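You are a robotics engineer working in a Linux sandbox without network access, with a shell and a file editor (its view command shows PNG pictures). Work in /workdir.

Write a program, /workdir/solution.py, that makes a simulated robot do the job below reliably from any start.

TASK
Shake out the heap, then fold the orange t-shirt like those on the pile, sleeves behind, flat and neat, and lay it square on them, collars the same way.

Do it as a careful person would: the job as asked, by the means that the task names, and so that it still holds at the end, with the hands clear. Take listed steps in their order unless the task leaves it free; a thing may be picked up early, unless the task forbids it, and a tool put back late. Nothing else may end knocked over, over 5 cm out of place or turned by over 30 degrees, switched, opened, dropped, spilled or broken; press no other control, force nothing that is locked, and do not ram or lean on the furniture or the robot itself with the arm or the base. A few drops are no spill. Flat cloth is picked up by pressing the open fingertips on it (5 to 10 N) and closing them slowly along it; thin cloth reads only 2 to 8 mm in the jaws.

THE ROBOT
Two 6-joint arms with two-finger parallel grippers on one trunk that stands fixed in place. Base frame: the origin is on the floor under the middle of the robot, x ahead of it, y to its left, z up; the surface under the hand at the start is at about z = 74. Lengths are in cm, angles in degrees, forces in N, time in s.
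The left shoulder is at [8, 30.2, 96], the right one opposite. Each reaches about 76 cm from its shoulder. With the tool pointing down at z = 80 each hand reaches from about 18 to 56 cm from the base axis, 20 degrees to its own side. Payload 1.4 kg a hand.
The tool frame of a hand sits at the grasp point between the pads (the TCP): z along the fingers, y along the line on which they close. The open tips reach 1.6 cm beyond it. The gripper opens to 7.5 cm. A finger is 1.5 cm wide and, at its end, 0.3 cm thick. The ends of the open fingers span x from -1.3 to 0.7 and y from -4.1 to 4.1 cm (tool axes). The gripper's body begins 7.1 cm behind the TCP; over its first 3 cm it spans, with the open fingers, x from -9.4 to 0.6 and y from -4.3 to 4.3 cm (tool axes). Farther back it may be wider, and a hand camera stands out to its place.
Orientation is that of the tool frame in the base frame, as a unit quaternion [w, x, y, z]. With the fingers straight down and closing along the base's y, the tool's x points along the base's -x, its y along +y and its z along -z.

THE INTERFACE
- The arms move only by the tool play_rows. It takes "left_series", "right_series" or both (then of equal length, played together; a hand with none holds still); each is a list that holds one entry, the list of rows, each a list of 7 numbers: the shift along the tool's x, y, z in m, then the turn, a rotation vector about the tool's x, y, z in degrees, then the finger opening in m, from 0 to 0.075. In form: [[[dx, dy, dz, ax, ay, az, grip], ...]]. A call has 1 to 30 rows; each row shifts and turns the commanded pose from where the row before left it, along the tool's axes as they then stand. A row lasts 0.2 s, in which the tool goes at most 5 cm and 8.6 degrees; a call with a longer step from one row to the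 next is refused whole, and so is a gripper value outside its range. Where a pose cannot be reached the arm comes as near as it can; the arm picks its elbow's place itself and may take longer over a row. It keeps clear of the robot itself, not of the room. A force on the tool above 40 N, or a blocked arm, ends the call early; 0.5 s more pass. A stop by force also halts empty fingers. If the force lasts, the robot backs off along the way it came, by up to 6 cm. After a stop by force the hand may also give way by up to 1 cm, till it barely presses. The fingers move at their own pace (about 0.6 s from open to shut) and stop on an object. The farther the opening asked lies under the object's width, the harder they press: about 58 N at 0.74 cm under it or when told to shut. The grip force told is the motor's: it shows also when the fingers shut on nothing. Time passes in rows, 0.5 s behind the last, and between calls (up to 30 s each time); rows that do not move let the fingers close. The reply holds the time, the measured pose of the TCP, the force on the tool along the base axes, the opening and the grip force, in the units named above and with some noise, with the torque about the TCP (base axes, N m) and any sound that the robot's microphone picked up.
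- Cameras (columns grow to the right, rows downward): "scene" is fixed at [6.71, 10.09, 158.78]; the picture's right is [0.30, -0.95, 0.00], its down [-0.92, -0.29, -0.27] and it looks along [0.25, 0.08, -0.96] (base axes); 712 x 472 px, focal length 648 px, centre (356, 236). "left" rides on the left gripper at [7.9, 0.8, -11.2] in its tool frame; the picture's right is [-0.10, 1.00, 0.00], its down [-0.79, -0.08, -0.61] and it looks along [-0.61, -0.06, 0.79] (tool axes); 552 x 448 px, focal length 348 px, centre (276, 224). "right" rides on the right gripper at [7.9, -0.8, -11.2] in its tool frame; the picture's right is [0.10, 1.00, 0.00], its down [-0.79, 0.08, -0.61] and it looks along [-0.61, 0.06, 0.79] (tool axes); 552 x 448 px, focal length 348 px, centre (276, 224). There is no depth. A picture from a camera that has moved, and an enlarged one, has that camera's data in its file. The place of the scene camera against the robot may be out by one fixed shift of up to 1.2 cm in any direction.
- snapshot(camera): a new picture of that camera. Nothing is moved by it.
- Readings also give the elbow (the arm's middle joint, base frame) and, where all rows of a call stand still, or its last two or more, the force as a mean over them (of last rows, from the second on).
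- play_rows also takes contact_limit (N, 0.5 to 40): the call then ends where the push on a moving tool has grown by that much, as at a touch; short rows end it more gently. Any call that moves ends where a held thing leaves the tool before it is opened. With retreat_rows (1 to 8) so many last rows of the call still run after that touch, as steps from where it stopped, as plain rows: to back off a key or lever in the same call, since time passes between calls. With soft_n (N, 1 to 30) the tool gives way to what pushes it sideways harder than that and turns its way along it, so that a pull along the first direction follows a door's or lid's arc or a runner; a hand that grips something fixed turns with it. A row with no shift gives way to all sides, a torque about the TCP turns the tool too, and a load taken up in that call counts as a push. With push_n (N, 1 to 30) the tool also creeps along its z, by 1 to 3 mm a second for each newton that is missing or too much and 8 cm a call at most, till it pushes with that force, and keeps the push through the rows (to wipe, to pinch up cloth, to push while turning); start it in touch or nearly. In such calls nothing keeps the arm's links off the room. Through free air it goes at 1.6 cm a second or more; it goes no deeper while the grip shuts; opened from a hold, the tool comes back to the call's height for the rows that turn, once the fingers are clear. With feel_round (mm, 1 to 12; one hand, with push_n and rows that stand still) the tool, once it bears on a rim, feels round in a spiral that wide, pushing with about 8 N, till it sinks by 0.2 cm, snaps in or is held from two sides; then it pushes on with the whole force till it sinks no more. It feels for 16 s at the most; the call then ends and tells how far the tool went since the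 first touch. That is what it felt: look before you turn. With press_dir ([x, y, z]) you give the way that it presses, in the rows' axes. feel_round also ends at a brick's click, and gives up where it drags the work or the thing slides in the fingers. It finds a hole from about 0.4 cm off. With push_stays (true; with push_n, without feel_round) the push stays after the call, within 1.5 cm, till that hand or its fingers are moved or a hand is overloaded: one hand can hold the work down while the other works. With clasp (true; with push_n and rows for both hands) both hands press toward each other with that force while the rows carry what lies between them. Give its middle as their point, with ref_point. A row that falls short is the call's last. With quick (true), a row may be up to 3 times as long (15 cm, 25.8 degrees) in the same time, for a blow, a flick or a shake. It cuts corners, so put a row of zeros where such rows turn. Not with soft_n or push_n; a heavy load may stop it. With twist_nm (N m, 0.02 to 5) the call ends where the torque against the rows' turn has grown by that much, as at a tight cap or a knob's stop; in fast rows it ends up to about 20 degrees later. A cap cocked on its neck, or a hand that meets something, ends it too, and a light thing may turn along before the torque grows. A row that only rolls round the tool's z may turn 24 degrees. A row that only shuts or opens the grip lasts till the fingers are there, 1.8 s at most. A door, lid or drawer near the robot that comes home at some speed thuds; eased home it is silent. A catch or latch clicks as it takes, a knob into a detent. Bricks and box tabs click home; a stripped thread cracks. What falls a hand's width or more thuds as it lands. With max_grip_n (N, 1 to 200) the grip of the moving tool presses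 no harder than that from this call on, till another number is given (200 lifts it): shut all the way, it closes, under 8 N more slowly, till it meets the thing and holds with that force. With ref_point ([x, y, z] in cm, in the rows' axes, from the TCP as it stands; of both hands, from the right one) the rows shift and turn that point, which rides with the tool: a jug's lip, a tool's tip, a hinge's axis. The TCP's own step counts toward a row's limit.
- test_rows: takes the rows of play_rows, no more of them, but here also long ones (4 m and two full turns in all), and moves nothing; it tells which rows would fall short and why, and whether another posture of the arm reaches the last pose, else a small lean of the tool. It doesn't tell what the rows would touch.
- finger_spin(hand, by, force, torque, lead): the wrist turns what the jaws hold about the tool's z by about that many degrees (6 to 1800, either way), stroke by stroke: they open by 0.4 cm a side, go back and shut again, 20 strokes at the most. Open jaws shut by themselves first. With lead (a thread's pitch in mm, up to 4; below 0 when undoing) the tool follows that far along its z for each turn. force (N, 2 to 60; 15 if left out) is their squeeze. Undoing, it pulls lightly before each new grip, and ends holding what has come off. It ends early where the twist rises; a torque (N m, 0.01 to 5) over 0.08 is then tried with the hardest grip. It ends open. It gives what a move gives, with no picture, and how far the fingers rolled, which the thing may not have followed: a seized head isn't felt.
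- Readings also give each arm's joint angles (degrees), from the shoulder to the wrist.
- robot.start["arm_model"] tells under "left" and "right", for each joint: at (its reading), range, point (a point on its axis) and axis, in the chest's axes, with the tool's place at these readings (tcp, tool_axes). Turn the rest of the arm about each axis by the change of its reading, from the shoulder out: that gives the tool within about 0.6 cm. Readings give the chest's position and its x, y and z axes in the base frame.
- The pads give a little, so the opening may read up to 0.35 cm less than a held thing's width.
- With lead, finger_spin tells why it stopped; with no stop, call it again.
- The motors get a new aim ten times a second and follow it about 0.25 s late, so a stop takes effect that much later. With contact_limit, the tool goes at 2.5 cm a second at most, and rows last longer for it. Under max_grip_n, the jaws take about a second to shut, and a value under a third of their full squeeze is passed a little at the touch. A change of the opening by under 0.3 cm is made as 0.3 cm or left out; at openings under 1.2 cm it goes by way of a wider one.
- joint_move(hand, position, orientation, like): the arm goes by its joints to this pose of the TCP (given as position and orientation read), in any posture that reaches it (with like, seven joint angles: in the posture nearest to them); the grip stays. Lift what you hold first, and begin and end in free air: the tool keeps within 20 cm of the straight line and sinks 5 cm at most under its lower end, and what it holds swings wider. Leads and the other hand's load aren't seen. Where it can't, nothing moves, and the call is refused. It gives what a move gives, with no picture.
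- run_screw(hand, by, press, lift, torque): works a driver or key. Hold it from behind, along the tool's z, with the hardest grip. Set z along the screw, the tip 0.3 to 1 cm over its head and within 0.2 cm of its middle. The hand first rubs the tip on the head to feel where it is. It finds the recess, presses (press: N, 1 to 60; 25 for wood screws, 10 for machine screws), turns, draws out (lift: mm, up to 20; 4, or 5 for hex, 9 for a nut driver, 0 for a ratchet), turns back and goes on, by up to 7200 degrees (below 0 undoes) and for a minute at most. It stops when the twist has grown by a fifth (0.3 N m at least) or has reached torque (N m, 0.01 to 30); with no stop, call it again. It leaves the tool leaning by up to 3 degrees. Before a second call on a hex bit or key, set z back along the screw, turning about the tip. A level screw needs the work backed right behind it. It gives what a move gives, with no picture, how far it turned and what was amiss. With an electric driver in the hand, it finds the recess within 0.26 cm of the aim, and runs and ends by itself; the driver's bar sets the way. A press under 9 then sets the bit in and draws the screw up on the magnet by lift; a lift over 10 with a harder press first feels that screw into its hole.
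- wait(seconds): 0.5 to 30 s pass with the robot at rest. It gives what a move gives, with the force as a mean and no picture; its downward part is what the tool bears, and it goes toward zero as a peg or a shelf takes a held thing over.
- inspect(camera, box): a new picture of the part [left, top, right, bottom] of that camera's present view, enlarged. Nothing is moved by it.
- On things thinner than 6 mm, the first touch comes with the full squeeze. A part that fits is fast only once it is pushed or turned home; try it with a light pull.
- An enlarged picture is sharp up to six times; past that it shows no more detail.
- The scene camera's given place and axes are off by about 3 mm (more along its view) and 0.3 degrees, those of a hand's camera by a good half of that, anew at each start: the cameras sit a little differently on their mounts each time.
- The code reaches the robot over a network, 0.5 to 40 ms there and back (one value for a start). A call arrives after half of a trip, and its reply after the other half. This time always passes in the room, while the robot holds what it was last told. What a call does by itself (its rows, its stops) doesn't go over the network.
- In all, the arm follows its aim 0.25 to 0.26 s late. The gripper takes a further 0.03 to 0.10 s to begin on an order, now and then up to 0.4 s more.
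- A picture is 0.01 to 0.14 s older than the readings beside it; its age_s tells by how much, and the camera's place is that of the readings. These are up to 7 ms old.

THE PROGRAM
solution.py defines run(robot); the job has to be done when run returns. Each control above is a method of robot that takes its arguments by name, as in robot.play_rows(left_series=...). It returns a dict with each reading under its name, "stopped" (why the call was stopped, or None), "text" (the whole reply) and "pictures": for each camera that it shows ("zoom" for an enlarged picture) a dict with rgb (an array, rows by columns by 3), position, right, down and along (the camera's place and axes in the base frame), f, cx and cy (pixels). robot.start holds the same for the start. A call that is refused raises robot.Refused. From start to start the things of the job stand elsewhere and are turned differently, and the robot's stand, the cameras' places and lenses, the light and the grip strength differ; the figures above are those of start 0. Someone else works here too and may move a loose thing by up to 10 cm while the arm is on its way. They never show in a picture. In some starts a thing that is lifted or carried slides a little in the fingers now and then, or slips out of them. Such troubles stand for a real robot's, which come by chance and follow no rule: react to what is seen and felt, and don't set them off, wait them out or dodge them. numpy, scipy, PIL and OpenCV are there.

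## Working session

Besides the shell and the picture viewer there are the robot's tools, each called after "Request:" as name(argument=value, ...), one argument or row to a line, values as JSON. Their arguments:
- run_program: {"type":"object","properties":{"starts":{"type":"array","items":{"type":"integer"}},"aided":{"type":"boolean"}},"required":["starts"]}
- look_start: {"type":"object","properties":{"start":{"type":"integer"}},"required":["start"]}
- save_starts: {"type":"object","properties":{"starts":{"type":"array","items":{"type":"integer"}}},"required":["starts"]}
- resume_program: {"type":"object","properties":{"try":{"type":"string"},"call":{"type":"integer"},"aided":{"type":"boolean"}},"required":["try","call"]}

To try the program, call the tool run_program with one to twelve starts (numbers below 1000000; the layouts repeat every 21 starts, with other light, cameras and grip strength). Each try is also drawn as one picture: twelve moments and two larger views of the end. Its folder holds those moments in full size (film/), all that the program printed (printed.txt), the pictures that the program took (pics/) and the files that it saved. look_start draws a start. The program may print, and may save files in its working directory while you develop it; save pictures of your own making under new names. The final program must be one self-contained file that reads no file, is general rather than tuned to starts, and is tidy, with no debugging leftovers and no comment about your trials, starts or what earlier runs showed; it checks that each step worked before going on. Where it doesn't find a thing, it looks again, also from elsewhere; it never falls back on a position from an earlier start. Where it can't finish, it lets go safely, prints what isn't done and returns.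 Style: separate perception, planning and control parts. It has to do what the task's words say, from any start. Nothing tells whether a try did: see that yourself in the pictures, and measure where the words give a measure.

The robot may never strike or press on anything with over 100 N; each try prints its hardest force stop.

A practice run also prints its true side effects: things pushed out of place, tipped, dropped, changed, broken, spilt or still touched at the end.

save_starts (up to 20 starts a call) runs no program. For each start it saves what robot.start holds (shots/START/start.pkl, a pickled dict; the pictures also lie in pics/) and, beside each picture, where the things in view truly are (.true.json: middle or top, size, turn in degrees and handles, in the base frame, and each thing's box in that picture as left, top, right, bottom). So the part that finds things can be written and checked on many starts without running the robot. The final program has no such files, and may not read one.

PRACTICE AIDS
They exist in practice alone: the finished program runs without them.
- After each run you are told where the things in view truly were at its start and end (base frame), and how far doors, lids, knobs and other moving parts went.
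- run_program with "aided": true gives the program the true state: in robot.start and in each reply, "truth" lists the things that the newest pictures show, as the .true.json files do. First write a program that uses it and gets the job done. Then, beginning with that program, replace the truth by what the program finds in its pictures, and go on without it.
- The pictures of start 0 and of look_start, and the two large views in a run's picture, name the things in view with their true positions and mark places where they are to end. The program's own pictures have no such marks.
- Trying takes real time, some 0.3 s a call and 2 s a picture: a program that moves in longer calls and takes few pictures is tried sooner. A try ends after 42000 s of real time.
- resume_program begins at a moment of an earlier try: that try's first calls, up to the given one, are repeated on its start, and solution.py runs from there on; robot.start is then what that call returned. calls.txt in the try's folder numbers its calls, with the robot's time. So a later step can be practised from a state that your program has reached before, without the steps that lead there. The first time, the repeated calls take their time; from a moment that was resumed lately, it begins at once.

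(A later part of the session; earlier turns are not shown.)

Request:
run_program(
  starts=[151,152,153,154,155,156,157,158,159,160,161,162],
  aided=false,
)

```text
start 151: the program ran to its end; ended at 378 s after 241 calls; force stops 0; side effects: none; picture: runs/061_start151/film.png
truly, at the start (base frame, cm): orange t-shirt middle [32.4, 16.3, 78.6], its own corners (two of the hem, then the upper outer ends) [[42.2, 12.1, 74.2], [39.0, 14.0, 74.1], [42.0, 20.3, 77.0], [41.9, 18.9, 74.4]], the middle of its top edge [26.6, 18.4, 81.9], 12% lying open
truly, at the end (base frame, cm): orange t-shirt middle [46.8, -37.2, 80.0], its own corners (two of the hem, then the upper outer ends) [[60.0, -36.3, 79.8], [55.2, -45.4, 79.5], [51.4, -35.6, 80.4], [53.1, -42.5, 79.0]], the middle of its top edge [65.4, -40.7, 79.1], 31% lying open; folded orange t-shirt middle [48.2, -37.1, 77.9], turned -104.0 degrees; folded orange t-shirt middle [47.8, -36.4, 76.0], turned -107.0 degrees; shirt board middle [48.1, -36.8, 74.5], turned -106.0 degrees
truly, parts that move: left curtain slides from 0 (shut) to 806 (open) mm: 644.6 at the start, 644.6 to 644.6 on the way, 644.6 at the end

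start 152: the program ran to its end; ended at 343 s after 203 calls; force stops 0; side effects: none; picture: runs/061_start152/film.png
truly, at the start (base frame, cm): orange t-shirt middle [27.6, 20.5, 78.1], its own corners (two of the hem, then the upper outer ends) [[37.1, 21.8, 74.9], [26.8, 18.3, 74.1], [36.3, 31.2, 74.8], [35.2, 14.1, 74.1]], the middle of its top edge [17.0, 23.9, 74.4], 12% lying open; folded orange t-shirt middle [46.4, -31.7, 77.9], turned -77.0 degrees; folded orange t-shirt middle [45.7, -31.3, 76.0], turned -79.0 degrees; shirt board middle [46.2, -31.5, 74.5], turned -78.0 degrees
truly, at the end (base frame, cm): orange t-shirt middle [44.8, -32.8, 80.1], its own corners (two of the hem, then the upper outer ends) [[55.4, -26.2, 79.9], [54.5, -38.2, 80.4], [49.1, -29.7, 80.7], [53.1, -32.5, 79.0]], the middle of its top edge [63.9, -27.8, 79.1], 31% lying open; folded orange t-shirt middle [46.3, -31.9, 77.9], turned -79.0 degrees; folded orange t-shirt middle [45.6, -31.4, 76.0], turned -82.0 degrees
truly, parts that move: left curtain slides from 0 (shut) to 806 (open) mm: 644.6 at the start, 644.6 to 644.6 on the way, 644.6 at the end

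start 153: the program ran to its end; ended at 585 s after 354 calls; force stops 12, the hardest at 49 N; side effects: shirt board was pushed out of place; promo pile was pushed out of place; picture: runs/061_start153/film.png
truly, at the start (base frame, cm): orange t-shirt middle [31.4, 18.5, 78.1], its own corners (two of the hem, then the upper outer ends) [[21.9, 17.2, 74.9], [32.3, 20.7, 74.1], [22.7, 7.8, 74.8], [23.9, 24.9, 74.1]], the middle of its top edge [42.0, 15.0, 74.4], 12% lying open
truly, at the end (base frame, cm): orange t-shirt middle [42.3, 38.6, 78.9], its own corners (two of the hem, then the upper outer ends) [[41.0, 47.9, 75.7], [44.3, 25.3, 77.6], [44.3, 25.3, 75.9], [44.6, 45.7, 78.7]], the middle of its top edge [50.4, 34.9, 75.5], 10% lying open
truly, parts that move: left curtain slides from 0 (shut) to 806 (open) mm: 644.6 at the start, 644.6 to 644.6 on the way, 644.6 at the end
This go failed: the pile could not be brought within reach of both hands
This go failed: the hem was not found
This go failed: the pile was not found
This go failed: the pile was not found
This go failed: the pile was not found
Not done: the shirt does not lie neatly folded on the pile
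While tidying up: the pile was not found
While tidying up: the pile was not found
Not done: the pile is not back in its place

start 154: the program ran to its end; ended at 375 s after 246 calls; force stops 0; side effects: none; picture: runs/061_start154/film.png
truly, at the start (base frame, cm): orange t-shirt middle [27.6, 20.5, 78.1], its own corners (two of the hem, then the upper outer ends) [[37.1, 21.8, 74.9], [26.8, 18.3, 74.1], [36.3, 31.2, 74.8], [35.2, 14.1, 74.1]], the middle of its top edge [17.0, 23.9, 74.4], 12% lying open; folded orange t-shirt middle [40.9, -32.3, 77.9], turned -88.0 degrees; folded orange t-shirt middle [40.3, -31.7, 76.0], turned -91.0 degrees; shirt board middle [40.8, -32.0, 74.5], turned -89.0 degrees
truly, at the end (base frame, cm): orange t-shirt middle [40.4, -30.7, 80.1], its own corners (two of the hem, then the upper outer ends) [[53.0, -24.8, 79.5], [44.9, -35.8, 80.2], [42.4, -27.7, 80.3], [48.7, -31.4, 79.0]], the middle of its top edge [57.5, -30.4, 79.1], 30% lying open; folded orange t-shirt middle [42.4, -30.0, 77.9], turned -88.0 degrees; folded orange t-shirt middle [41.8, -29.4, 76.0], turned -91.0 degrees; shirt board middle [42.3, -29.7, 74.5], turned -90.0 degrees
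truly, parts that move: left curtain slides from 0 (shut) to 806 (open) mm: 644.6 at the start, 644.6 to 644.6 on the way, 644.6 at the end

start 155: the program ran to its end; ended at 400 s after 232 calls; force stops 0; side effects: none; picture: runs/061_start155/film.png
truly, at the start (base frame, cm): orange t-shirt middle [27.6, 20.5, 78.1], its own corners (two of the hem, then the upper outer ends) [[37.1, 21.8, 74.9], [26.8, 18.3, 74.1], [36.3, 31.2, 74.8], [35.2, 14.1, 74.1]], the middle of its top edge [17.0, 23.9, 74.4], 12% lying open; folded orange t-shirt middle [42.7, -32.8, 77.9], turned -85.0 degrees; folded orange t-shirt middle [42.1, -32.3, 76.0], turned -88.0 degrees
truly, at the end (base frame, cm): orange t-shirt middle [41.5, -33.8, 79.7], its own corners (two of the hem, then the upper outer ends) [[53.8, -31.5, 79.2], [48.5, -43.8, 81.1], [52.3, -49.7, 75.1], [49.9, -35.4, 79.0]], the middle of its top edge [60.9, -30.4, 79.1], 32% lying open; folded orange t-shirt middle [43.0, -31.5, 77.9], turned -87.0 degrees; folded orange t-shirt middle [42.3, -31.0, 76.0], turned -90.0 degrees; shirt board middle [42.8, -31.3, 74.5], turned -89.0 degrees
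truly, parts that move: left curtain slides from 0 (shut) to 806 (open) mm: 644.6 at the start, 644.6 to 644.6 on the way, 644.6 at the end

start 156: the program ran to its end; ended at 505 s after 299 calls; force stops 0; side effects: none; picture: runs/061_start156/film.png
truly, at the start (base frame, cm): orange t-shirt middle [31.6, 17.6, 78.6], its own corners (two of the hem, then the upper outer ends) [[21.8, 21.9, 74.2], [25.0, 20.0, 74.1], [22.0, 13.7, 77.0], [22.1, 15.0, 74.4]], the middle of its top edge [37.4, 15.5, 81.9], 12% lying open
truly, at the end (base frame, cm): orange t-shirt middle [47.8, -34.8, 80.0], its own corners (two of the hem, then the upper outer ends) [[60.5, -33.9, 79.1], [52.7, -44.0, 79.5], [51.7, -33.8, 80.0], [51.3, -37.2, 79.0]], the middle of its top edge [65.8, -40.4, 79.1], 31% lying open; folded orange t-shirt middle [50.3, -35.9, 77.9], turned -108.0 degrees; folded orange t-shirt middle [49.9, -35.1, 76.0], turned -111.0 degrees; shirt board middle [50.2, -35.6, 74.5], turned -110.0 degrees
truly, parts that move: left curtain slides from 0 (shut) to 806 (open) mm: 644.6 at the start, 644.6 to 644.6 on the way, 644.6 at the end

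start 157: the program ran to its end; ended at 803 s after 506 calls; force stops 0; side effects: none; picture: runs/061_start157/film.png
truly, at the start (base frame, cm): orange t-shirt middle [37.6, 20.5, 78.1], its own corners (two of the hem, then the upper outer ends) [[47.1, 21.8, 74.9], [36.8, 18.3, 74.1], [46.3, 31.2, 74.8], [45.2, 14.1, 74.1]], the middle of its top edge [27.0, 23.9, 74.4], 12% lying open; folded orange t-shirt middle [58.8, -26.4, 77.9], turned -70.0 degrees; folded orange t-shirt middle [58.1, -26.1, 76.0], turned -72.0 degrees; shirt board middle [58.6, -26.3, 74.5], turned -71.0 degrees
truly, at the end (base frame, cm): orange t-shirt middle [57.4, -24.9, 80.0], its own corners (two of the hem, then the upper outer ends) [[65.7, -11.5, 79.3], [68.7, -28.4, 79.9], [62.2, -21.0, 79.5], [65.5, -23.3, 79.0]], the middle of its top edge [74.8, -17.0, 79.1], 32% lying open
truly, parts that move: left curtain slides from 0 (shut) to 806 (open) mm: 644.6 at the start, 644.6 to 644.6 on the way, 644.6 at the end

start 158: the program ran to its end; ended at 360 s after 214 calls; force stops 0; side effects: none; picture: runs/061_start158/film.png
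truly, at the start (base frame, cm): orange t-shirt middle [32.4, 16.4, 78.6], its own corners (two of the hem, then the upper outer ends) [[42.2, 12.1, 74.2], [39.0, 14.0, 74.1], [42.0, 20.3, 77.0], [41.9, 18.9, 74.4]], the middle of its top edge [26.6, 18.5, 81.9], 12% lying open; folded orange t-shirt middle [43.7, -33.4, 77.9], turned -98.0 degrees; folded orange t-shirt middle [43.2, -32.8, 76.0], turned -101.0 degrees; shirt board middle [43.6, -33.2, 74.5], turned -99.0 degrees
truly, at the end (base frame, cm): orange t-shirt middle [38.8, -33.2, 80.1], its own corners (two of the hem, then the upper outer ends) [[50.3, -32.3, 80.0], [44.6, -42.9, 79.4], [46.2, -33.3, 80.3], [44.4, -32.7, 79.0]], the middle of its top edge [57.9, -35.3, 79.1], 30% lying open; folded orange t-shirt middle [42.6, -33.1, 77.9], turned -101.0 degrees; folded orange t-shirt middle [42.1, -32.5, 76.0], turned -104.0 degrees; shirt board middle [42.5, -32.9, 74.5], turned -103.0 degrees

start 159: the program ran to its end; ended at 657 s after 370 calls; force stops 0; side effects: promo tee on the floor; picture: runs/061_start159/film.png
truly, at the start (base frame, cm): orange t-shirt middle [41.1, -19.1, 78.1], its own corners (two of the hem, then the upper outer ends) [[48.7, -25.0, 74.9], [38.9, -20.1, 74.1], [54.8, -17.7, 74.8], [41.9, -29.1, 74.1]], the middle of its top edge [36.0, -9.2, 74.4], 12% lying open; folded orange t-shirt middle [20.4, -62.9, 77.9], turned -152.0 degrees; folded orange t-shirt middle [20.6, -62.1, 76.0], turned -154.0 degrees; shirt board middle [20.5, -62.7, 74.5], turned -153.0 degrees
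truly, at the end (base frame, cm): orange t-shirt middle [44.5, 11.7, 2.7], its own corners (two of the hem, then the upper outer ends) [[49.2, 16.0, 0.3], [50.2, 18.0, 0.1], [35.9, 7.3, 0.1], [52.2, 6.1, 0.6]], the middle of its top edge [38.9, 6.5, 0.2], 17% lying open; folded orange t-shirt middle [20.4, -62.9, 77.9], turned -152.0 degrees; folded orange t-shirt middle [20.6, -62.1, 76.0], turned -154.0 degrees; shirt board middle [20.5, -62.7, 74.5], turned -153.0 degrees
This go failed: the hem was not found
This go failed: the hem was not found
Not done: the shirt does not lie neatly folded on the pile

start 160: the program ran to its end; ended at 340 s after 212 calls; force stops 0; side effects: none; picture: runs/061_start160/film.png
truly, at the start (base frame, cm): orange t-shirt middle [31.6, 22.6, 78.6], its own corners (two of the hem, then the upper outer ends) [[21.8, 26.9, 74.2], [25.0, 25.0, 74.1], [22.0, 18.7, 77.0], [22.1, 20.1, 74.4]], the middle of its top edge [37.4, 20.5, 81.9], 12% lying open; folded orange t-shirt middle [43.3, -31.9, 77.9], turned -79.0 degrees; folded orange t-shirt middle [42.6, -31.5, 76.0], turned -82.0 degrees; shirt board middle [43.2, -31.7, 74.5], turned -81.0 degrees
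truly, at the end (base frame, cm): orange t-shirt middle [39.1, -34.0, 80.0], its own corners (two of the hem, then the upper outer ends) [[52.0, -30.9, 79.1], [52.4, -42.2, 79.6], [42.6, -33.7, 80.8], [41.9, -34.5, 79.0]], the middle of its top edge [57.9, -32.1, 79.1], 30% lying open; folded orange t-shirt middle [42.1, -32.6, 77.9], turned -85.0 degrees; folded orange t-shirt middle [41.5, -32.1, 76.0], turned -88.0 degrees; shirt board middle [42.0, -32.3, 74.5], turned -86.0 degrees
truly, parts that move: left curtain slides from 0 (shut) to 806 (open) mm: 644.6 at the start, 644.6 to 644.6 on the way, 644.6 at the end

start 161: the program ran to its end; ended at 364 s after 218 calls; force stops 0; side effects: none; picture: runs/061_start161/film.png
truly, at the start (base frame, cm): orange t-shirt middle [27.6, 20.5, 78.1], its own corners (two of the hem, then the upper outer ends) [[37.1, 21.8, 74.9], [26.8, 18.3, 74.1], [36.3, 31.2, 74.8], [35.2, 14.1, 74.1]], the middle of its top edge [17.0, 23.9, 74.4], 12% lying open; folded orange t-shirt middle [42.6, -34.0, 77.9], turned -81.0 degrees; folded orange t-shirt middle [41.9, -33.6, 76.0], turned -83.0 degrees; shirt board middle [42.4, -33.8, 74.5], turned -82.0 degrees
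truly, at the end (base frame, cm): orange t-shirt middle [38.5, -35.4, 80.1], its own corners (two of the hem, then the upper outer ends) [[49.9, -29.7, 79.1], [48.7, -39.6, 79.8], [42.7, -31.8, 80.2], [42.5, -35.2, 79.0]], the middle of its top edge [57.6, -29.5, 79.1], 30% lying open; folded orange t-shirt middle [41.3, -34.6, 77.9], turned -79.0 degrees; folded orange t-shirt middle [40.6, -34.2, 76.0], turned -82.0 degrees; shirt board middle [41.1, -34.4, 74.5], turned -81.0 degrees
truly, parts that move: left curtain slides from 0 (shut) to 806 (open) mm: 644.6 at the start, 644.6 to 644.6 on the way, 644.6 at the end

start 162: the program ran to its end; ended at 374 s after 216 calls; force stops 0; side effects: none; picture: runs/061_start162/film.png
truly, at the start (base frame, cm): orange t-shirt middle [32.4, 16.4, 78.6], its own corners (two of the hem, then the upper outer ends) [[42.2, 12.1, 74.2], [39.0, 14.0, 74.1], [42.0, 20.3, 77.0], [41.9, 18.9, 74.4]], the middle of its top edge [26.6, 18.5, 81.9], 12% lying open; folded orange t-shirt middle [49.1, -33.3, 77.9], turned -99.0 degrees; folded orange t-shirt middle [48.6, -32.6, 76.0], turned -101.0 degrees; shirt board middle [49.0, -33.0, 74.5], turned -100.0 degrees
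truly, at the end (base frame, cm): orange t-shirt middle [45.9, -34.4, 80.1], its own corners (two of the hem, then the upper outer ends) [[50.3, -33.6, 79.5], [52.4, -44.2, 80.6], [57.7, -34.4, 79.0], [45.8, -36.3, 79.7]], the middle of its top edge [63.9, -33.9, 79.1], 30% lying open; folded orange t-shirt middle [48.6, -34.0, 77.9], turned -96.0 degrees; folded orange t-shirt middle [48.1, -33.4, 76.0], turned -99.0 degrees; shirt board middle [48.5, -33.7, 74.5], turned -97.0 degrees
truly, parts that move: left curtain slides from 0 (shut) to 806 (open) mm: 644.6 at the start, 644.6 to 644.6 on the way, 644.6 at the end
```

```bash
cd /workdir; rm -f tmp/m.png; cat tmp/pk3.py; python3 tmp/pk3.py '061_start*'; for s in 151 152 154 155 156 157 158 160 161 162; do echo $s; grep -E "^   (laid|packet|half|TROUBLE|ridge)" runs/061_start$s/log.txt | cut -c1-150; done
```

```text
import sys; sys.path.insert(0,'/workdir/dev')
from sheet import *
ims=[]
for d in sorted(sum((glob.glob(f'/workdir/runs/{p}') for p in sys.argv[1:]),[])):
    run=d.split('/')[-1]; R=run_views(run)
    rs=[r for r in R if not r['zoom'] and 'check_packet' in r['who']]
    if not rs: continue
    P=None
    for r in rs:
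        T=[x for x in r['truth'] or [] if x['name'].startswith('folded') and x['centre'][2]>77]
        P=Place(vec(*T[0]['centre'][:2]),T[0]['yaw']+90) if T else P or pile_of(r)
        if r['camera']=='scene' or 'look_at' in r['who']:
            im=on_pile(r,P,s=9,z=81); cv2.putText(im,run.split('start')[1]+' #%d '%r['call']+r['camera'],(4,14),0,.5,(255,255,255),1); ims.append(im)
show(ims,min(4,len(ims)))
151
   ridge Ridge(half=np.float64(20.574058189520763), twists=(np.float64(84.90262314126932), np.float64(96.66227514866699)))
   half (34.7,36.4,-38.8) 36.98 -24.01 23.5 -37.78 16.33 -0.43
   half (34.7,36.4,-38.7) 37.18 -24.11 23.49 -38.22 16.25 -0.43
   ridge Ridge(half=np.float64(12.127477647068073), twists=(np.float64(-104.82060563523316), np.float64(-72.47678631301329)))
   laid [0. 0. 0.]
   packet [1.  0.2] [0.  0.5]
152
   ridge Ridge(half=np.float64(21.49653910645777), twists=(np.float64(84.62958436663746), np.float64(92.95611216905996)))
   half (33.9,37.0,-40.6) 38.05 -24.29 24.46 -39.55 17.68 -0.46
   half (33.9,37.0,-40.7) 38.04 -24.19 24.36 -39.7 17.68 -0.46
   ridge Ridge(half=np.float64(12.37519177199362), twists=(np.float64(-118.83859872002661), np.float64(-69.52125681232275)))
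   laid [ 0.9 -0.9 -0.5]
   packet [ 0.8 -0.5] [1.3 0.9]
154
   ridge Ridge(half=np.float64(21.520117197786558), twists=(np.float64(85.29216004512745), np.float64(85.28510374137005)))
   half (33.8,37.1,-38.6) 38.0 -24.02 24.17 -38.6 17.71 -0.37
   half (33.8,37.1,-38.5) 38.01 -23.96 24.23 -38.53 17.67 -0.43
   ridge Ridge(half=np.float64(11.971227305779252), twists=(np.float64(-111.23919685087097), np.float64(-70.93075502937425)))
   laid [ 0.5 -0.7 -2. ]
   packet [ 0.3 -0.5] [0.7 0.8]
155
   ridge Ridge(half=np.float64(20.433514601865973), twists=(np.float64(91.81896124368018), np.float64(93.23754034137113)))
   half (33.7,37.2,-39.7) 38.38 -23.69 24.83 -39.69 17.68 -1.27
   half (33.7,37.1,-39.6) 37.93 -23.81 21.38 -39.56 17.6 -1.27
   ridge Ridge(half=np.float64(12.102744488428586), twists=(np.float64(-84.69168879208732), np.float64(-69.90236757569564)))
   laid [-0.1  2.1  1. ]
   laid [0.2 0.2 1.5]
   packet [0.1 0.3] [0.2 1.7]
156
   ridge Ridge(half=np.float64(21.325942346670775), twists=(np.float64(92.79495802459735), np.float64(91.41034250176608)))
   half (35.6,35.7,-37.6) 37.17 -23.92 17.7 -39.07 16.5 -0.06
   half (35.6,35.7,-37.6) 37.16 -23.88 17.7 -38.64 16.5 -0.06
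   ridge Ridge(half=np.float64(12.111974860212557), twists=(np.float64(-112.19440815946484), np.float64(-62.71182706086611)))
   laid [0. 0. 0.]
   packet [-0.2  0.1] [1.8 1.3]
157
   TROUBLE hem a corner of the shirt is not where it was put
   TROUBLE hem the hem does not lie straight
   ridge Ridge(half=np.float64(21.158300713042017), twists=(np.float64(90.93552225045596), np.float64(89.88760661792566)))
   half (34.1,36.8,-39.0) 37.8 -24.45 23.23 -37.97 16.92 0.82
   half (34.1,36.8,-39.0) 37.61 -24.45 23.23 -37.95 16.92 0.82
   ridge Ridge(half=np.float64(11.460932081669014), twists=(np.float64(-120.87705300927998), np.float64(-61.4093405490207)))
   laid [-0.3  0.7 -1. ]
   packet [-0.   0.9] [2.1 0.2]
158
   ridge Ridge(half=np.float64(21.147688269554067), twists=(np.float64(91.61440942000382), np.float64(90.93737958387413)))
   half (34.6,36.5,-38.0) 38.33 -24.24 22.63 -35.54 18.06 0.5
   half (34.6,36.5,-38.1) 38.32 -24.16 22.11 -35.55 18.06 0.5
   ridge Ridge(half=np.float64(11.931586047984869), twists=(np.float64(-116.0009372786156), np.float64(-65.1144368255043)))
   laid [-0.7 -0.3  1. ]
   packet [-0.9  0. ] [1.7 1.2]
160
   ridge Ridge(half=np.float64(20.808252690400206), twists=(np.float64(94.27662945671233), np.float64(93.22483507402563)))
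   half (35.8,35.5,-36.2) 35.72 -24.08 22.13 -36.75 15.1 0.07
   half (35.8,35.5,-36.3) 35.71 -24.14 22.06 -36.81 15.1 0.15
   ridge Ridge(half=np.float64(12.525193147990697), twists=(np.float64(-103.60928260089975), np.float64(-65.09845472243441)))
   laid [0. 0. 0.]
   packet [-1.  -0.7] [1.  0.9]
161
   ridge Ridge(half=np.float64(20.564752942051765), twists=(np.float64(87.28082121739135), np.float64(89.6682128222875)))
   half (35.1,36.1,-38.4) 37.64 -24.35 22.92 -36.35 16.73 1.3
   half (35.1,36.1,-38.3) 37.48 -24.29 22.97 -36.34 16.69 1.24
   ridge Ridge(half=np.float64(11.823912911620729), twists=(np.float64(-114.13171131937918), np.float64(-64.28192811151607)))
   laid [0.  0.4 4. ]
   packet [-0.6  0.9] [0.5 1.6]
162
   ridge Ridge(half=np.float64(20.05705015511002), twists=(np.float64(92.84260823580723), np.float64(83.92412166967495)))
   half (34.5,36.5,-36.1) 37.56 -23.06 24.42 -40.56 18.82 -1.76
   half (34.5,36.5,-36.1) 37.7 -23.09 24.42 -40.09 18.82 -1.75
   ridge Ridge(half=np.float64(11.933353373222404), twists=(np.float64(-108.0077690675761), np.float64(-69.49290347528198)))
   laid [-3.  -1.5  9.5]
   laid [-0.6 -0.4  5. ]
   packet [-0.5 -0.3] [1.7 0.8]
```

View /workdir/tmp/m.png

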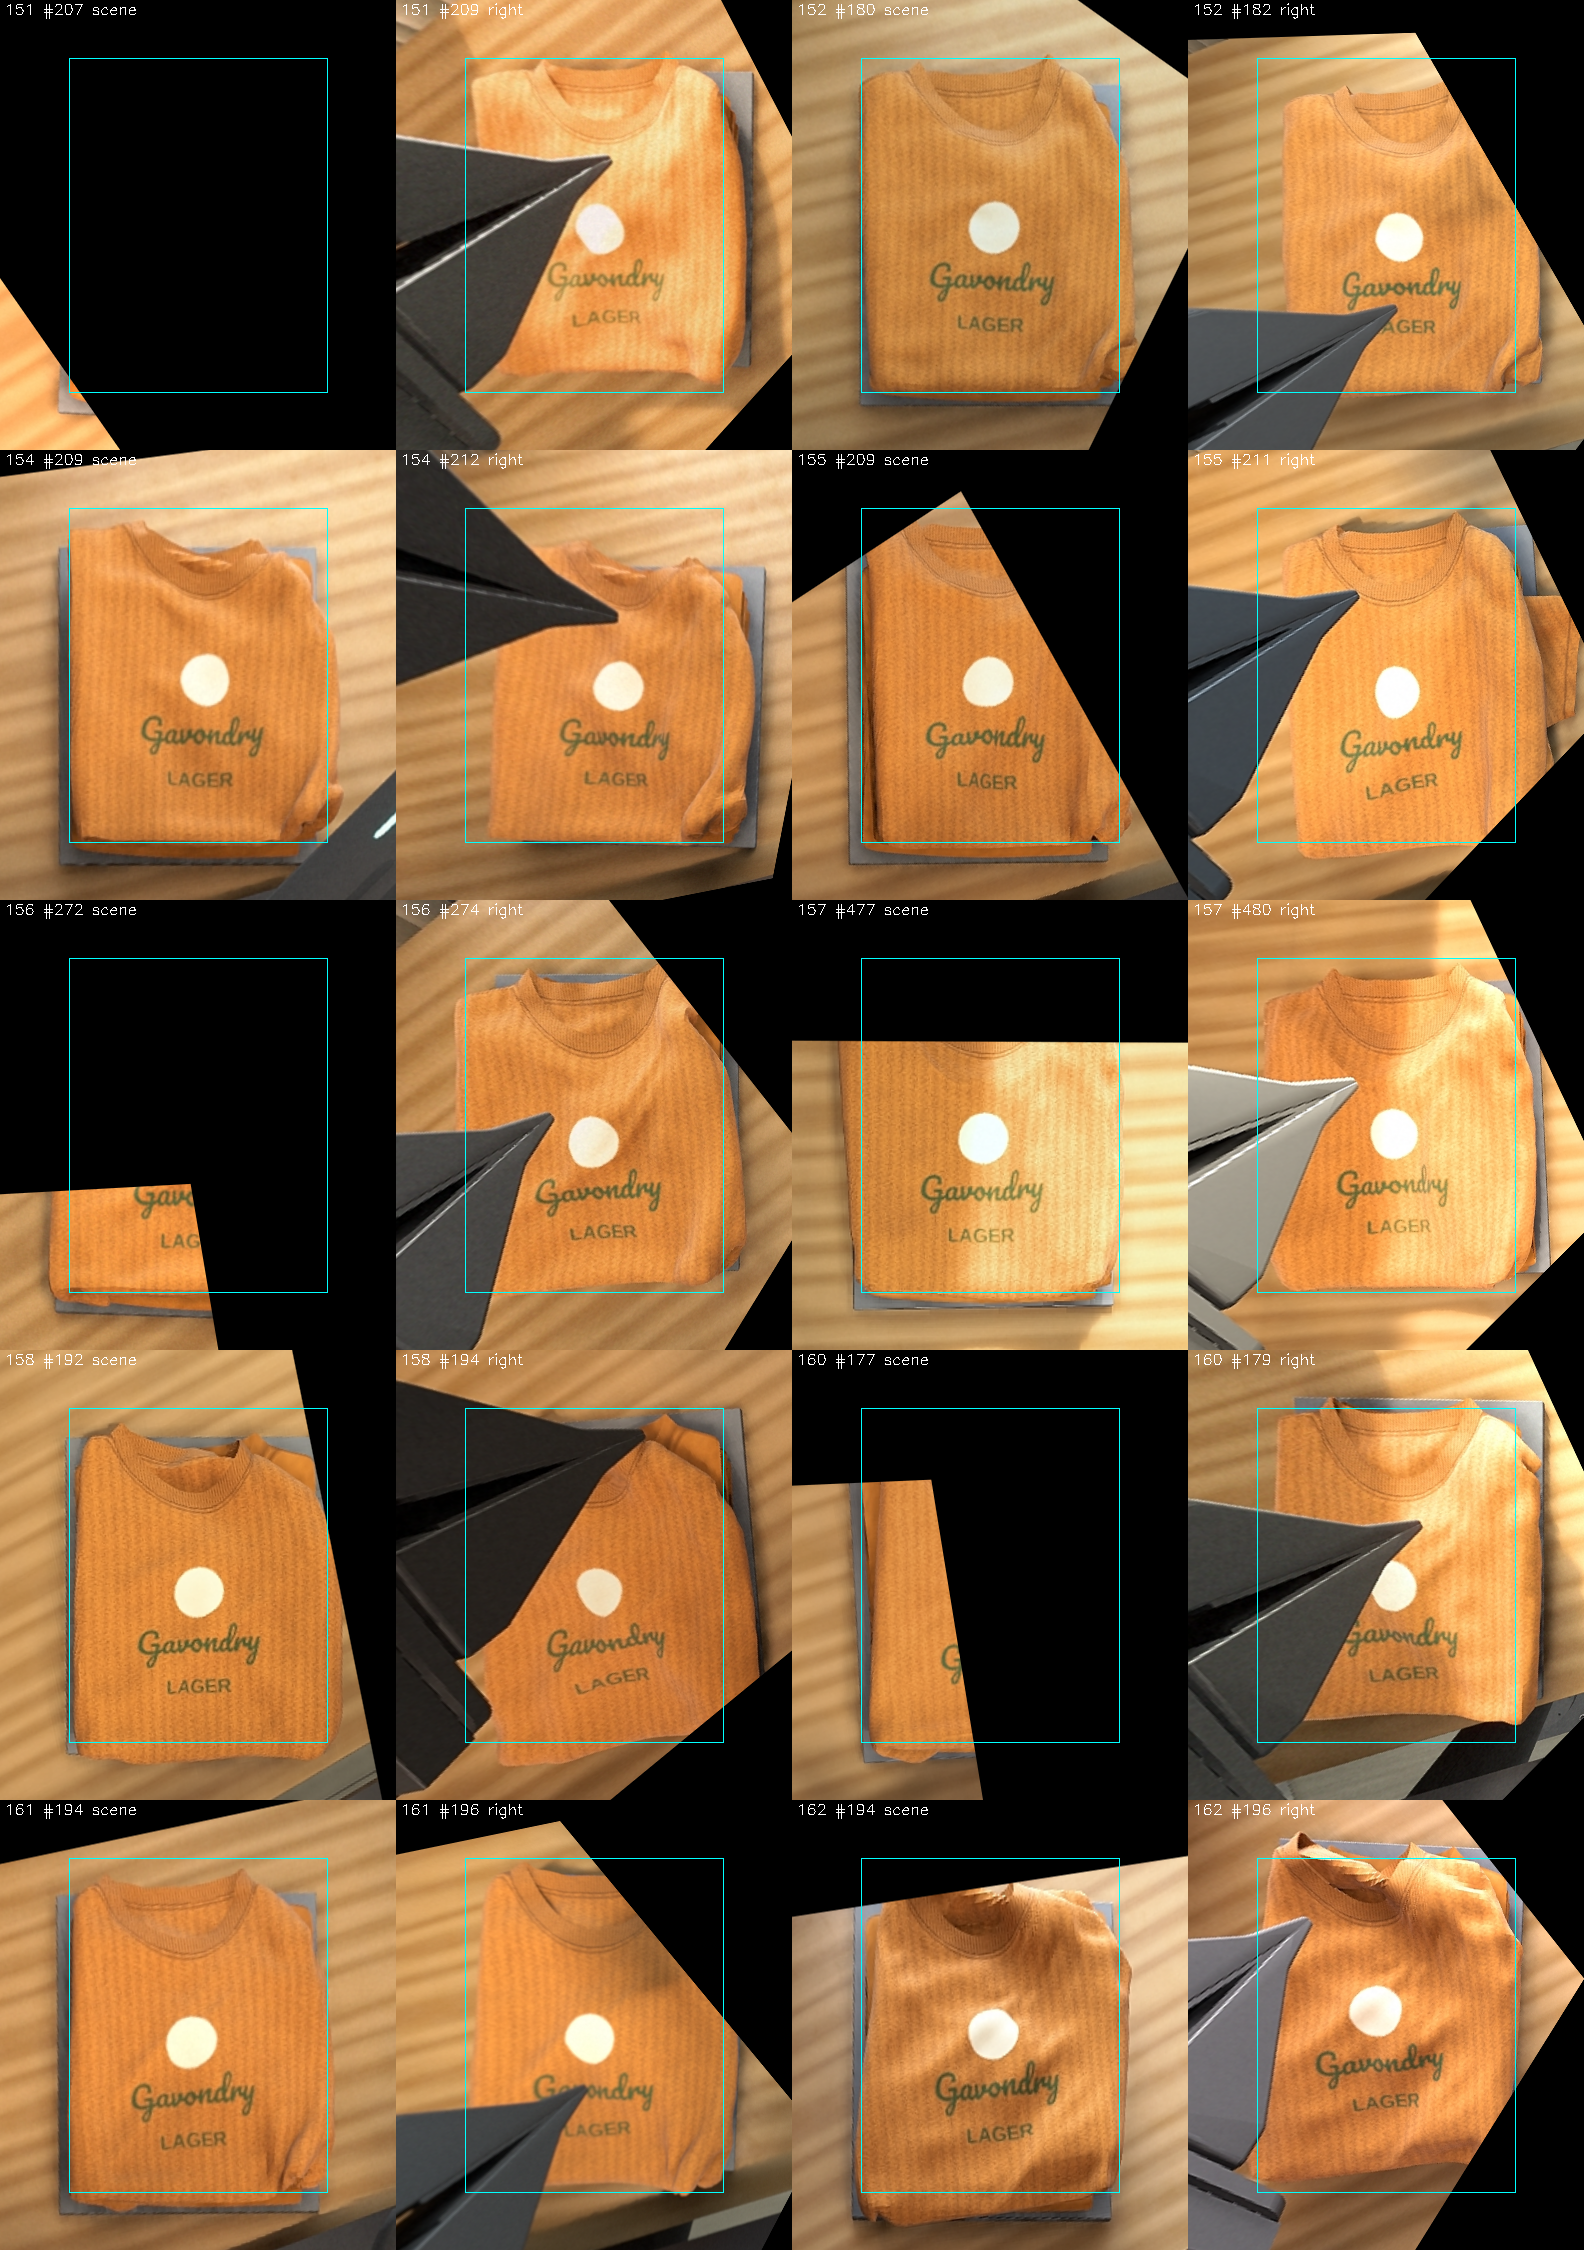

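```bash
cd /workdir && python3 dev/brief.py 061 153 | cut -c1-210 | head -90
```

```text
== 153 R shake L shake R S79 l3 L S68 l5 HEM0.39 L R S44 FLING@110 
    @122 spread (22.3,14.3,1.6) 45.41 [50.3 -0.1]; L R 
    @145 half (35.6,35.7,-38.7) 35.51 -23.98 23.99 -40.22 14.77 -0.26; 
    @151 push [-19. -11.5 1. 0. 29. ] (44.2,-10.8,119.2) 96.25; 
    @170 TROUBLE job the pile could not be brought within reach of both hands; 
    @178 push [ 3.8 -15.5 0. 1. 29. ] (67.1,7.6,-116.1) 17781.9; [clearance push_pile<move_pile<restore_pile 1.2] 
    @194 push [-19. 0. 1. 0. 35.] (52.1,-12.0,-80.1) 3438.2; 
    @194 TROUBLE push the hand cannot get at the board there; 
    @201 push [ 3.8 -15.5 0. 1. 23. ] (62.4,11.0,-117.1) 18960.8; [reach push_pile<move_pile<restore_pile right [23.5 32.7 76.8] 7 -] 
    @209 TROUBLE push out of reach; 
    @213 anchored right [-0.3 -0.2 0.6] 1.2; L shake R R 
    @253 anchored right [-0. -0.3 -0.3] 1.24; 
    @257 TROUBLE hem stopped in row 14 (right hand): the force on the tool passed its limit at 40 N (the readings are from after the stop); the commanded pose is now the measured one; 
    @261 anchored right [-0.2 -0.2 0. ] 0.96; shake R R 
    @287 TROUBLE hem stopped in row 4 (right hand): the force on the tool passed its limit at 40 N (the readings are from after the stop); the commanded pose is now the measured one; 
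    @291 anchored right [-0.1 -0.3 0.1] 0.84; 
    @299 anchored left [-0.1 0. -0.7] 1.09; 
    @303 TROUBLE hem stopped in row 12 (right hand): the force on the tool passed its limit at 40 N (the readings are from after the stop); the commanded pose is now the measured one; 
    @307 anchored left [-0. 0. 0.6] 0.96; 
    @307 anchored right [-0.1 -0.2 0. ] 0.91; 
    @312 TROUBLE hem stopped in row 12 (right hand): the force on the tool passed its limit at 40 N (the readings are from after the stop); the commanded pose is now the measured one; 
    @316 anchored left [-0.1 0. 0.5] 0.81; 
    @316 anchored right [-0.2 -0.2 -0.2] 1.4; R 
    @327 anchored right [-0.2 -0.3 -0.3] 1.24; R 
    @338 anchored right [-0.4 -0.2 -0.4] 0.98; R 
    @347 anchored right [-0. -0.4 -0.3] 0.78; R 
    @356 TROUBLE hem the fingers caught no cloth; 
    @359 anchored left [-0.1 0. 0.5] 0.81; R 
    @370 TROUBLE hem stopped in row 4 (right hand): the force on the tool passed its limit at 41 N (the readings are from after the stop); the commanded pose is now the measured one; 
    @375 anchored left [-0.1 -0. 0.5] 1.06; 
    @375 anchored right [-0.1 -0.3 -0.1] 1.02; R R R R 
    @406 TROUBLE hem the fingers caught no cloth; 
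    @414 TROUBLE hem stopped in row 13 (right hand): the force on the tool passed its limit at 40 N (the readings are from after the stop); the commanded pose is now the measured one; 
    @418 anchored left [-0. 0. 0.5] 0.94; 
    @418 anchored right [-0.2 -0.1 -0.2] 1.4; R 
    @428 anchored right [-0. -0.5 -0.4] 0.65; 
    @432 TROUBLE hem stopped in row 13 (right hand): the force on the tool passed its limit at 40 N (the readings are from after the stop); the commanded pose is now the measured one; 
    @436 anchored left [-0. -0. 0.6] 0.83; 
    @436 anchored right [-0.2 -0.1 -0.1] 1.17; R R R R 
    @468 TROUBLE hem the fingers caught no cloth; 
    @472 TROUBLE job the hem was not found; 
    @489 TROUBLE job the pile was not found; 
    @512 TROUBLE job the pile was not found; 
    @534 TROUBLE job the pile was not found;
```

```bash
cd /workdir && grep -E "lettering" runs/06[01]_start*/log.txt runs/05[89]_start*/log.txt | awk '{print $1,$3,$4}' | sed 's/runs\///; s/\/log.txt://' | column -c 200; grep -E "pile|dot|see " runs/061_start153/log.txt | head -50 | cut -c1-150; cat dev/sheet.py
```

```text
#1 [travel<park<fit_pile] 2s t=2.4 | l [ 18.   52.9 100. ] e[-0.2 -0.  -0. ] 1d F[-3 -4 -3] g4.5 | r [ 18.1 -53.4  99.8] e[-0.1 -0.5 -0.2] 2d F[ 1 -4 
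#2 see scene
#3 [travel<look_at<fit_pile] 3s t=5.1 | r [ 38.7 -47.  107.8] e[-0.1  0.1 -1.2] 3d F[ 0  0 -2] g0.0
#4 see right
#5 see right(zoom)
   pile (49.0,-31.4,78.7) 0.5
#8 see scene
#10 see right
#15 see scene
#17 see left
#25 see scene
#27 see right
#39 see scene
#42 see scene
#44 see left
#53 see scene
#56 see scene
#58 see left
#59 see right
#69 see scene
#71 see left
#73 see right
   dot 0.7 [67.8 14.5 74.4]
   dot 1.09 [72.8 15.5 74.4]
#75 see left
#76 see right
#84 see scene
   dot 1.13 [46.8 26.  74.8]
#85 see scene
#86 [travel<look_at<fit_pile] 3s t=147.8 | r [ 45.3 -15.8 109.3] e[-0.4  0.4  0.3] 4d F[-5  0 -4] g0.0
#87 see right
   pile (46.3,-37.9,78.9) 0.31
#88 [travel<look_at<fit_pile] 2s t=149.2 | r [ 52.4 -34.1 109.8] e[-0.5 -0.   0.8] 1d F[-1  0  1] g0.0
#89 see right
   pile (48.6,-30.6,83.3) 0.55
   dot 0.0 [ 32.3 -49.5  78.9]
#91 see right
   dot 0.88 [ 48.3 -34.5  78.9]
   top dot [-4.1  0.1]
#92 [travel<_feel_table<push_pile] 4s t=155.0 | r [ 55.7 -57.2  79.9] e[-0.6 -0.2  0.5] 2d F[-1 -2  0] g0.0
#93 [_feel_table<push_pile<move_pile] 1s t=156.9 | r [ 55.5 -57.1  75.3] e[ 0.3 -0.6  2.1] 2d F[-2  0  4] g0.0
#94 [push_pile<move_pile<fold] 1s t=157.8 | r [ 55.7 -56.9  75.3] e[-0.8 -1.3  0. ] 1d F[ 3 -6 -1] g0.0
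#95 [push_pile<move_pile<fold] 1s t=158.8 | r [ 56.4 -54.1  75.3] e[-0.3 -1.  -0.1] 0d F[ 3 -7  0] g0.0
#96 [push_pile<move_pile<fold] 1s t=159.9 | r [ 58.6 -50.4  75.8] e[-0.1 -1.7  0.3] 4d F[-6  2  2] g0.0
#97 [push_pile<move_pile<fold] 1s t=161.1 | r [ 60.2 -46.5  75.2] e[ 0.1 -1.4 -0.3] 2d F[ 4 -7 -1] g0.0
#98 [push_pile<move_pile<fold] 1s t=162.2 | r [ 61.5 -42.2  75.4] e[ 0.2 -0.8 -0.2] 3d F[-4  2  0] g0.0
#99 [push_pile<move_pile<fold] 1s t=163.3 | r [ 62.2 -39.5  75.3] e[ 0.1 -2.  -0.5] 2d F[ 7 -7 -3] g0.0
#100 [push_pile<move_pile<fold] 1s t=164.5 | r [ 63.3 -34.   76.6] e[ 0.5 -0.3  0.7] 3d F[-7  2  0] g0.0
#101 [push_pile<move_pile<fold] 2s t=166.3 | r [ 65.1 -37.3  87.7] e[ 0.1  0.3 -1. ] 1d F[-2  1 -2] g0.0
#102 [travel<park<fit_pile] 1s t=168.3 | r [ 19.1 -52.9 100.4] e[0.9 0.  0.4] 3d F[ 0 -2  2] g4.54
"python3 dev/sheet.py WHO RUN... : top views of the scene pictures taken in WHO"
from off import *
def ortho(v,z=74.6,x=(12,95),y=(-30,62),s=3.3):
    P=at_height(np.stack(np.meshgrid(np.arange(x[1],x[0],-1/s),np.arange(y[1],y[0],-1/s),indexing='ij'),-1),z)
    im=np.ascontiguousarray(v.sample(v.rgb,P).clip(0,255).astype('u1'))
    return im,(lambda p:(int(round((y[1]-p[1])*s)),int(round((x[1]-p[0])*s))))
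def shirt_truth(r): return next((t for t in r['truth'] or [] if t['name']=='orange t-shirt'),None)
def groups(run,who):
    R=run_views(run); out=[]
    for k,r in enumerate(R):
        if r['camera']=='scene' and not r['zoom'] and any(w in r['who'] for w in who.split(',')):
            out.append([r]+([R[k+1]] if k+1<len(R) and R[k+1]['zoom'] else []))
    return out
def pile_of(r): return Place(*r['state']['job']['pile'][1:])
if __name__=='__main__':
    ims=[]
    for run in sys.argv[2:]:
        for g in groups(run,sys.argv[1]):
            V=[r['load']() for r in g]; im,px=ortho(V[0]); t=shirt_truth(g[0])
            try:
                o=Outline(V,pile_of(g[0]))
                for p in o.rim[::3]: cv2.circle(im,px(p),0,(0,255,255),-1)
            except Trouble: pass
            if t:
                for k,c in enumerate(t['own_corners']+[t['neck']]):
                    q=V[0].through(vec(*c)[None],74.6)[0]; cv2.circle(im,px(q),3,[(0,0,255),(0,160,255),(0,160,0),(0,255,0),(255,255,255)][k],-1)
            cv2.putText(im,run.split('start')[1]+' #%d'%g[0]['call'],(4,14),0,.5,(255,255,255),1); ims.append(im)
    show(ims,min(6,len(ims)))
def loc(r,P,z,u=(-8,42),w=(-32,32),s=9):
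    v=r['load'](); raw=load(r['file'])['rgb']
    G=np.stack(np.meshgrid(np.arange(u[1],u[0],-1/s),np.arange(w[1],w[0],-1/s),indexing='ij'),-1)
    im=np.ascontiguousarray(v.sample(np.float32(raw),at_height(P.origin+G@P.axes,z)).clip(0,255).astype('u1'))
    return im,(lambda a,b:(int(round((w[1]-b)*s)),int(round((u[1]-a)*s))))
def on_pile(r,P=None,s=9,z=79.8):
    P=P or pile_of(r); im,px=loc(r,P,z,(-25,25),(-22,22),s)
    cv2.rectangle(im,px(18.6,14.3),px(-18.6,-14.3),(0,255,255),1); return imbash: column: command not found
```

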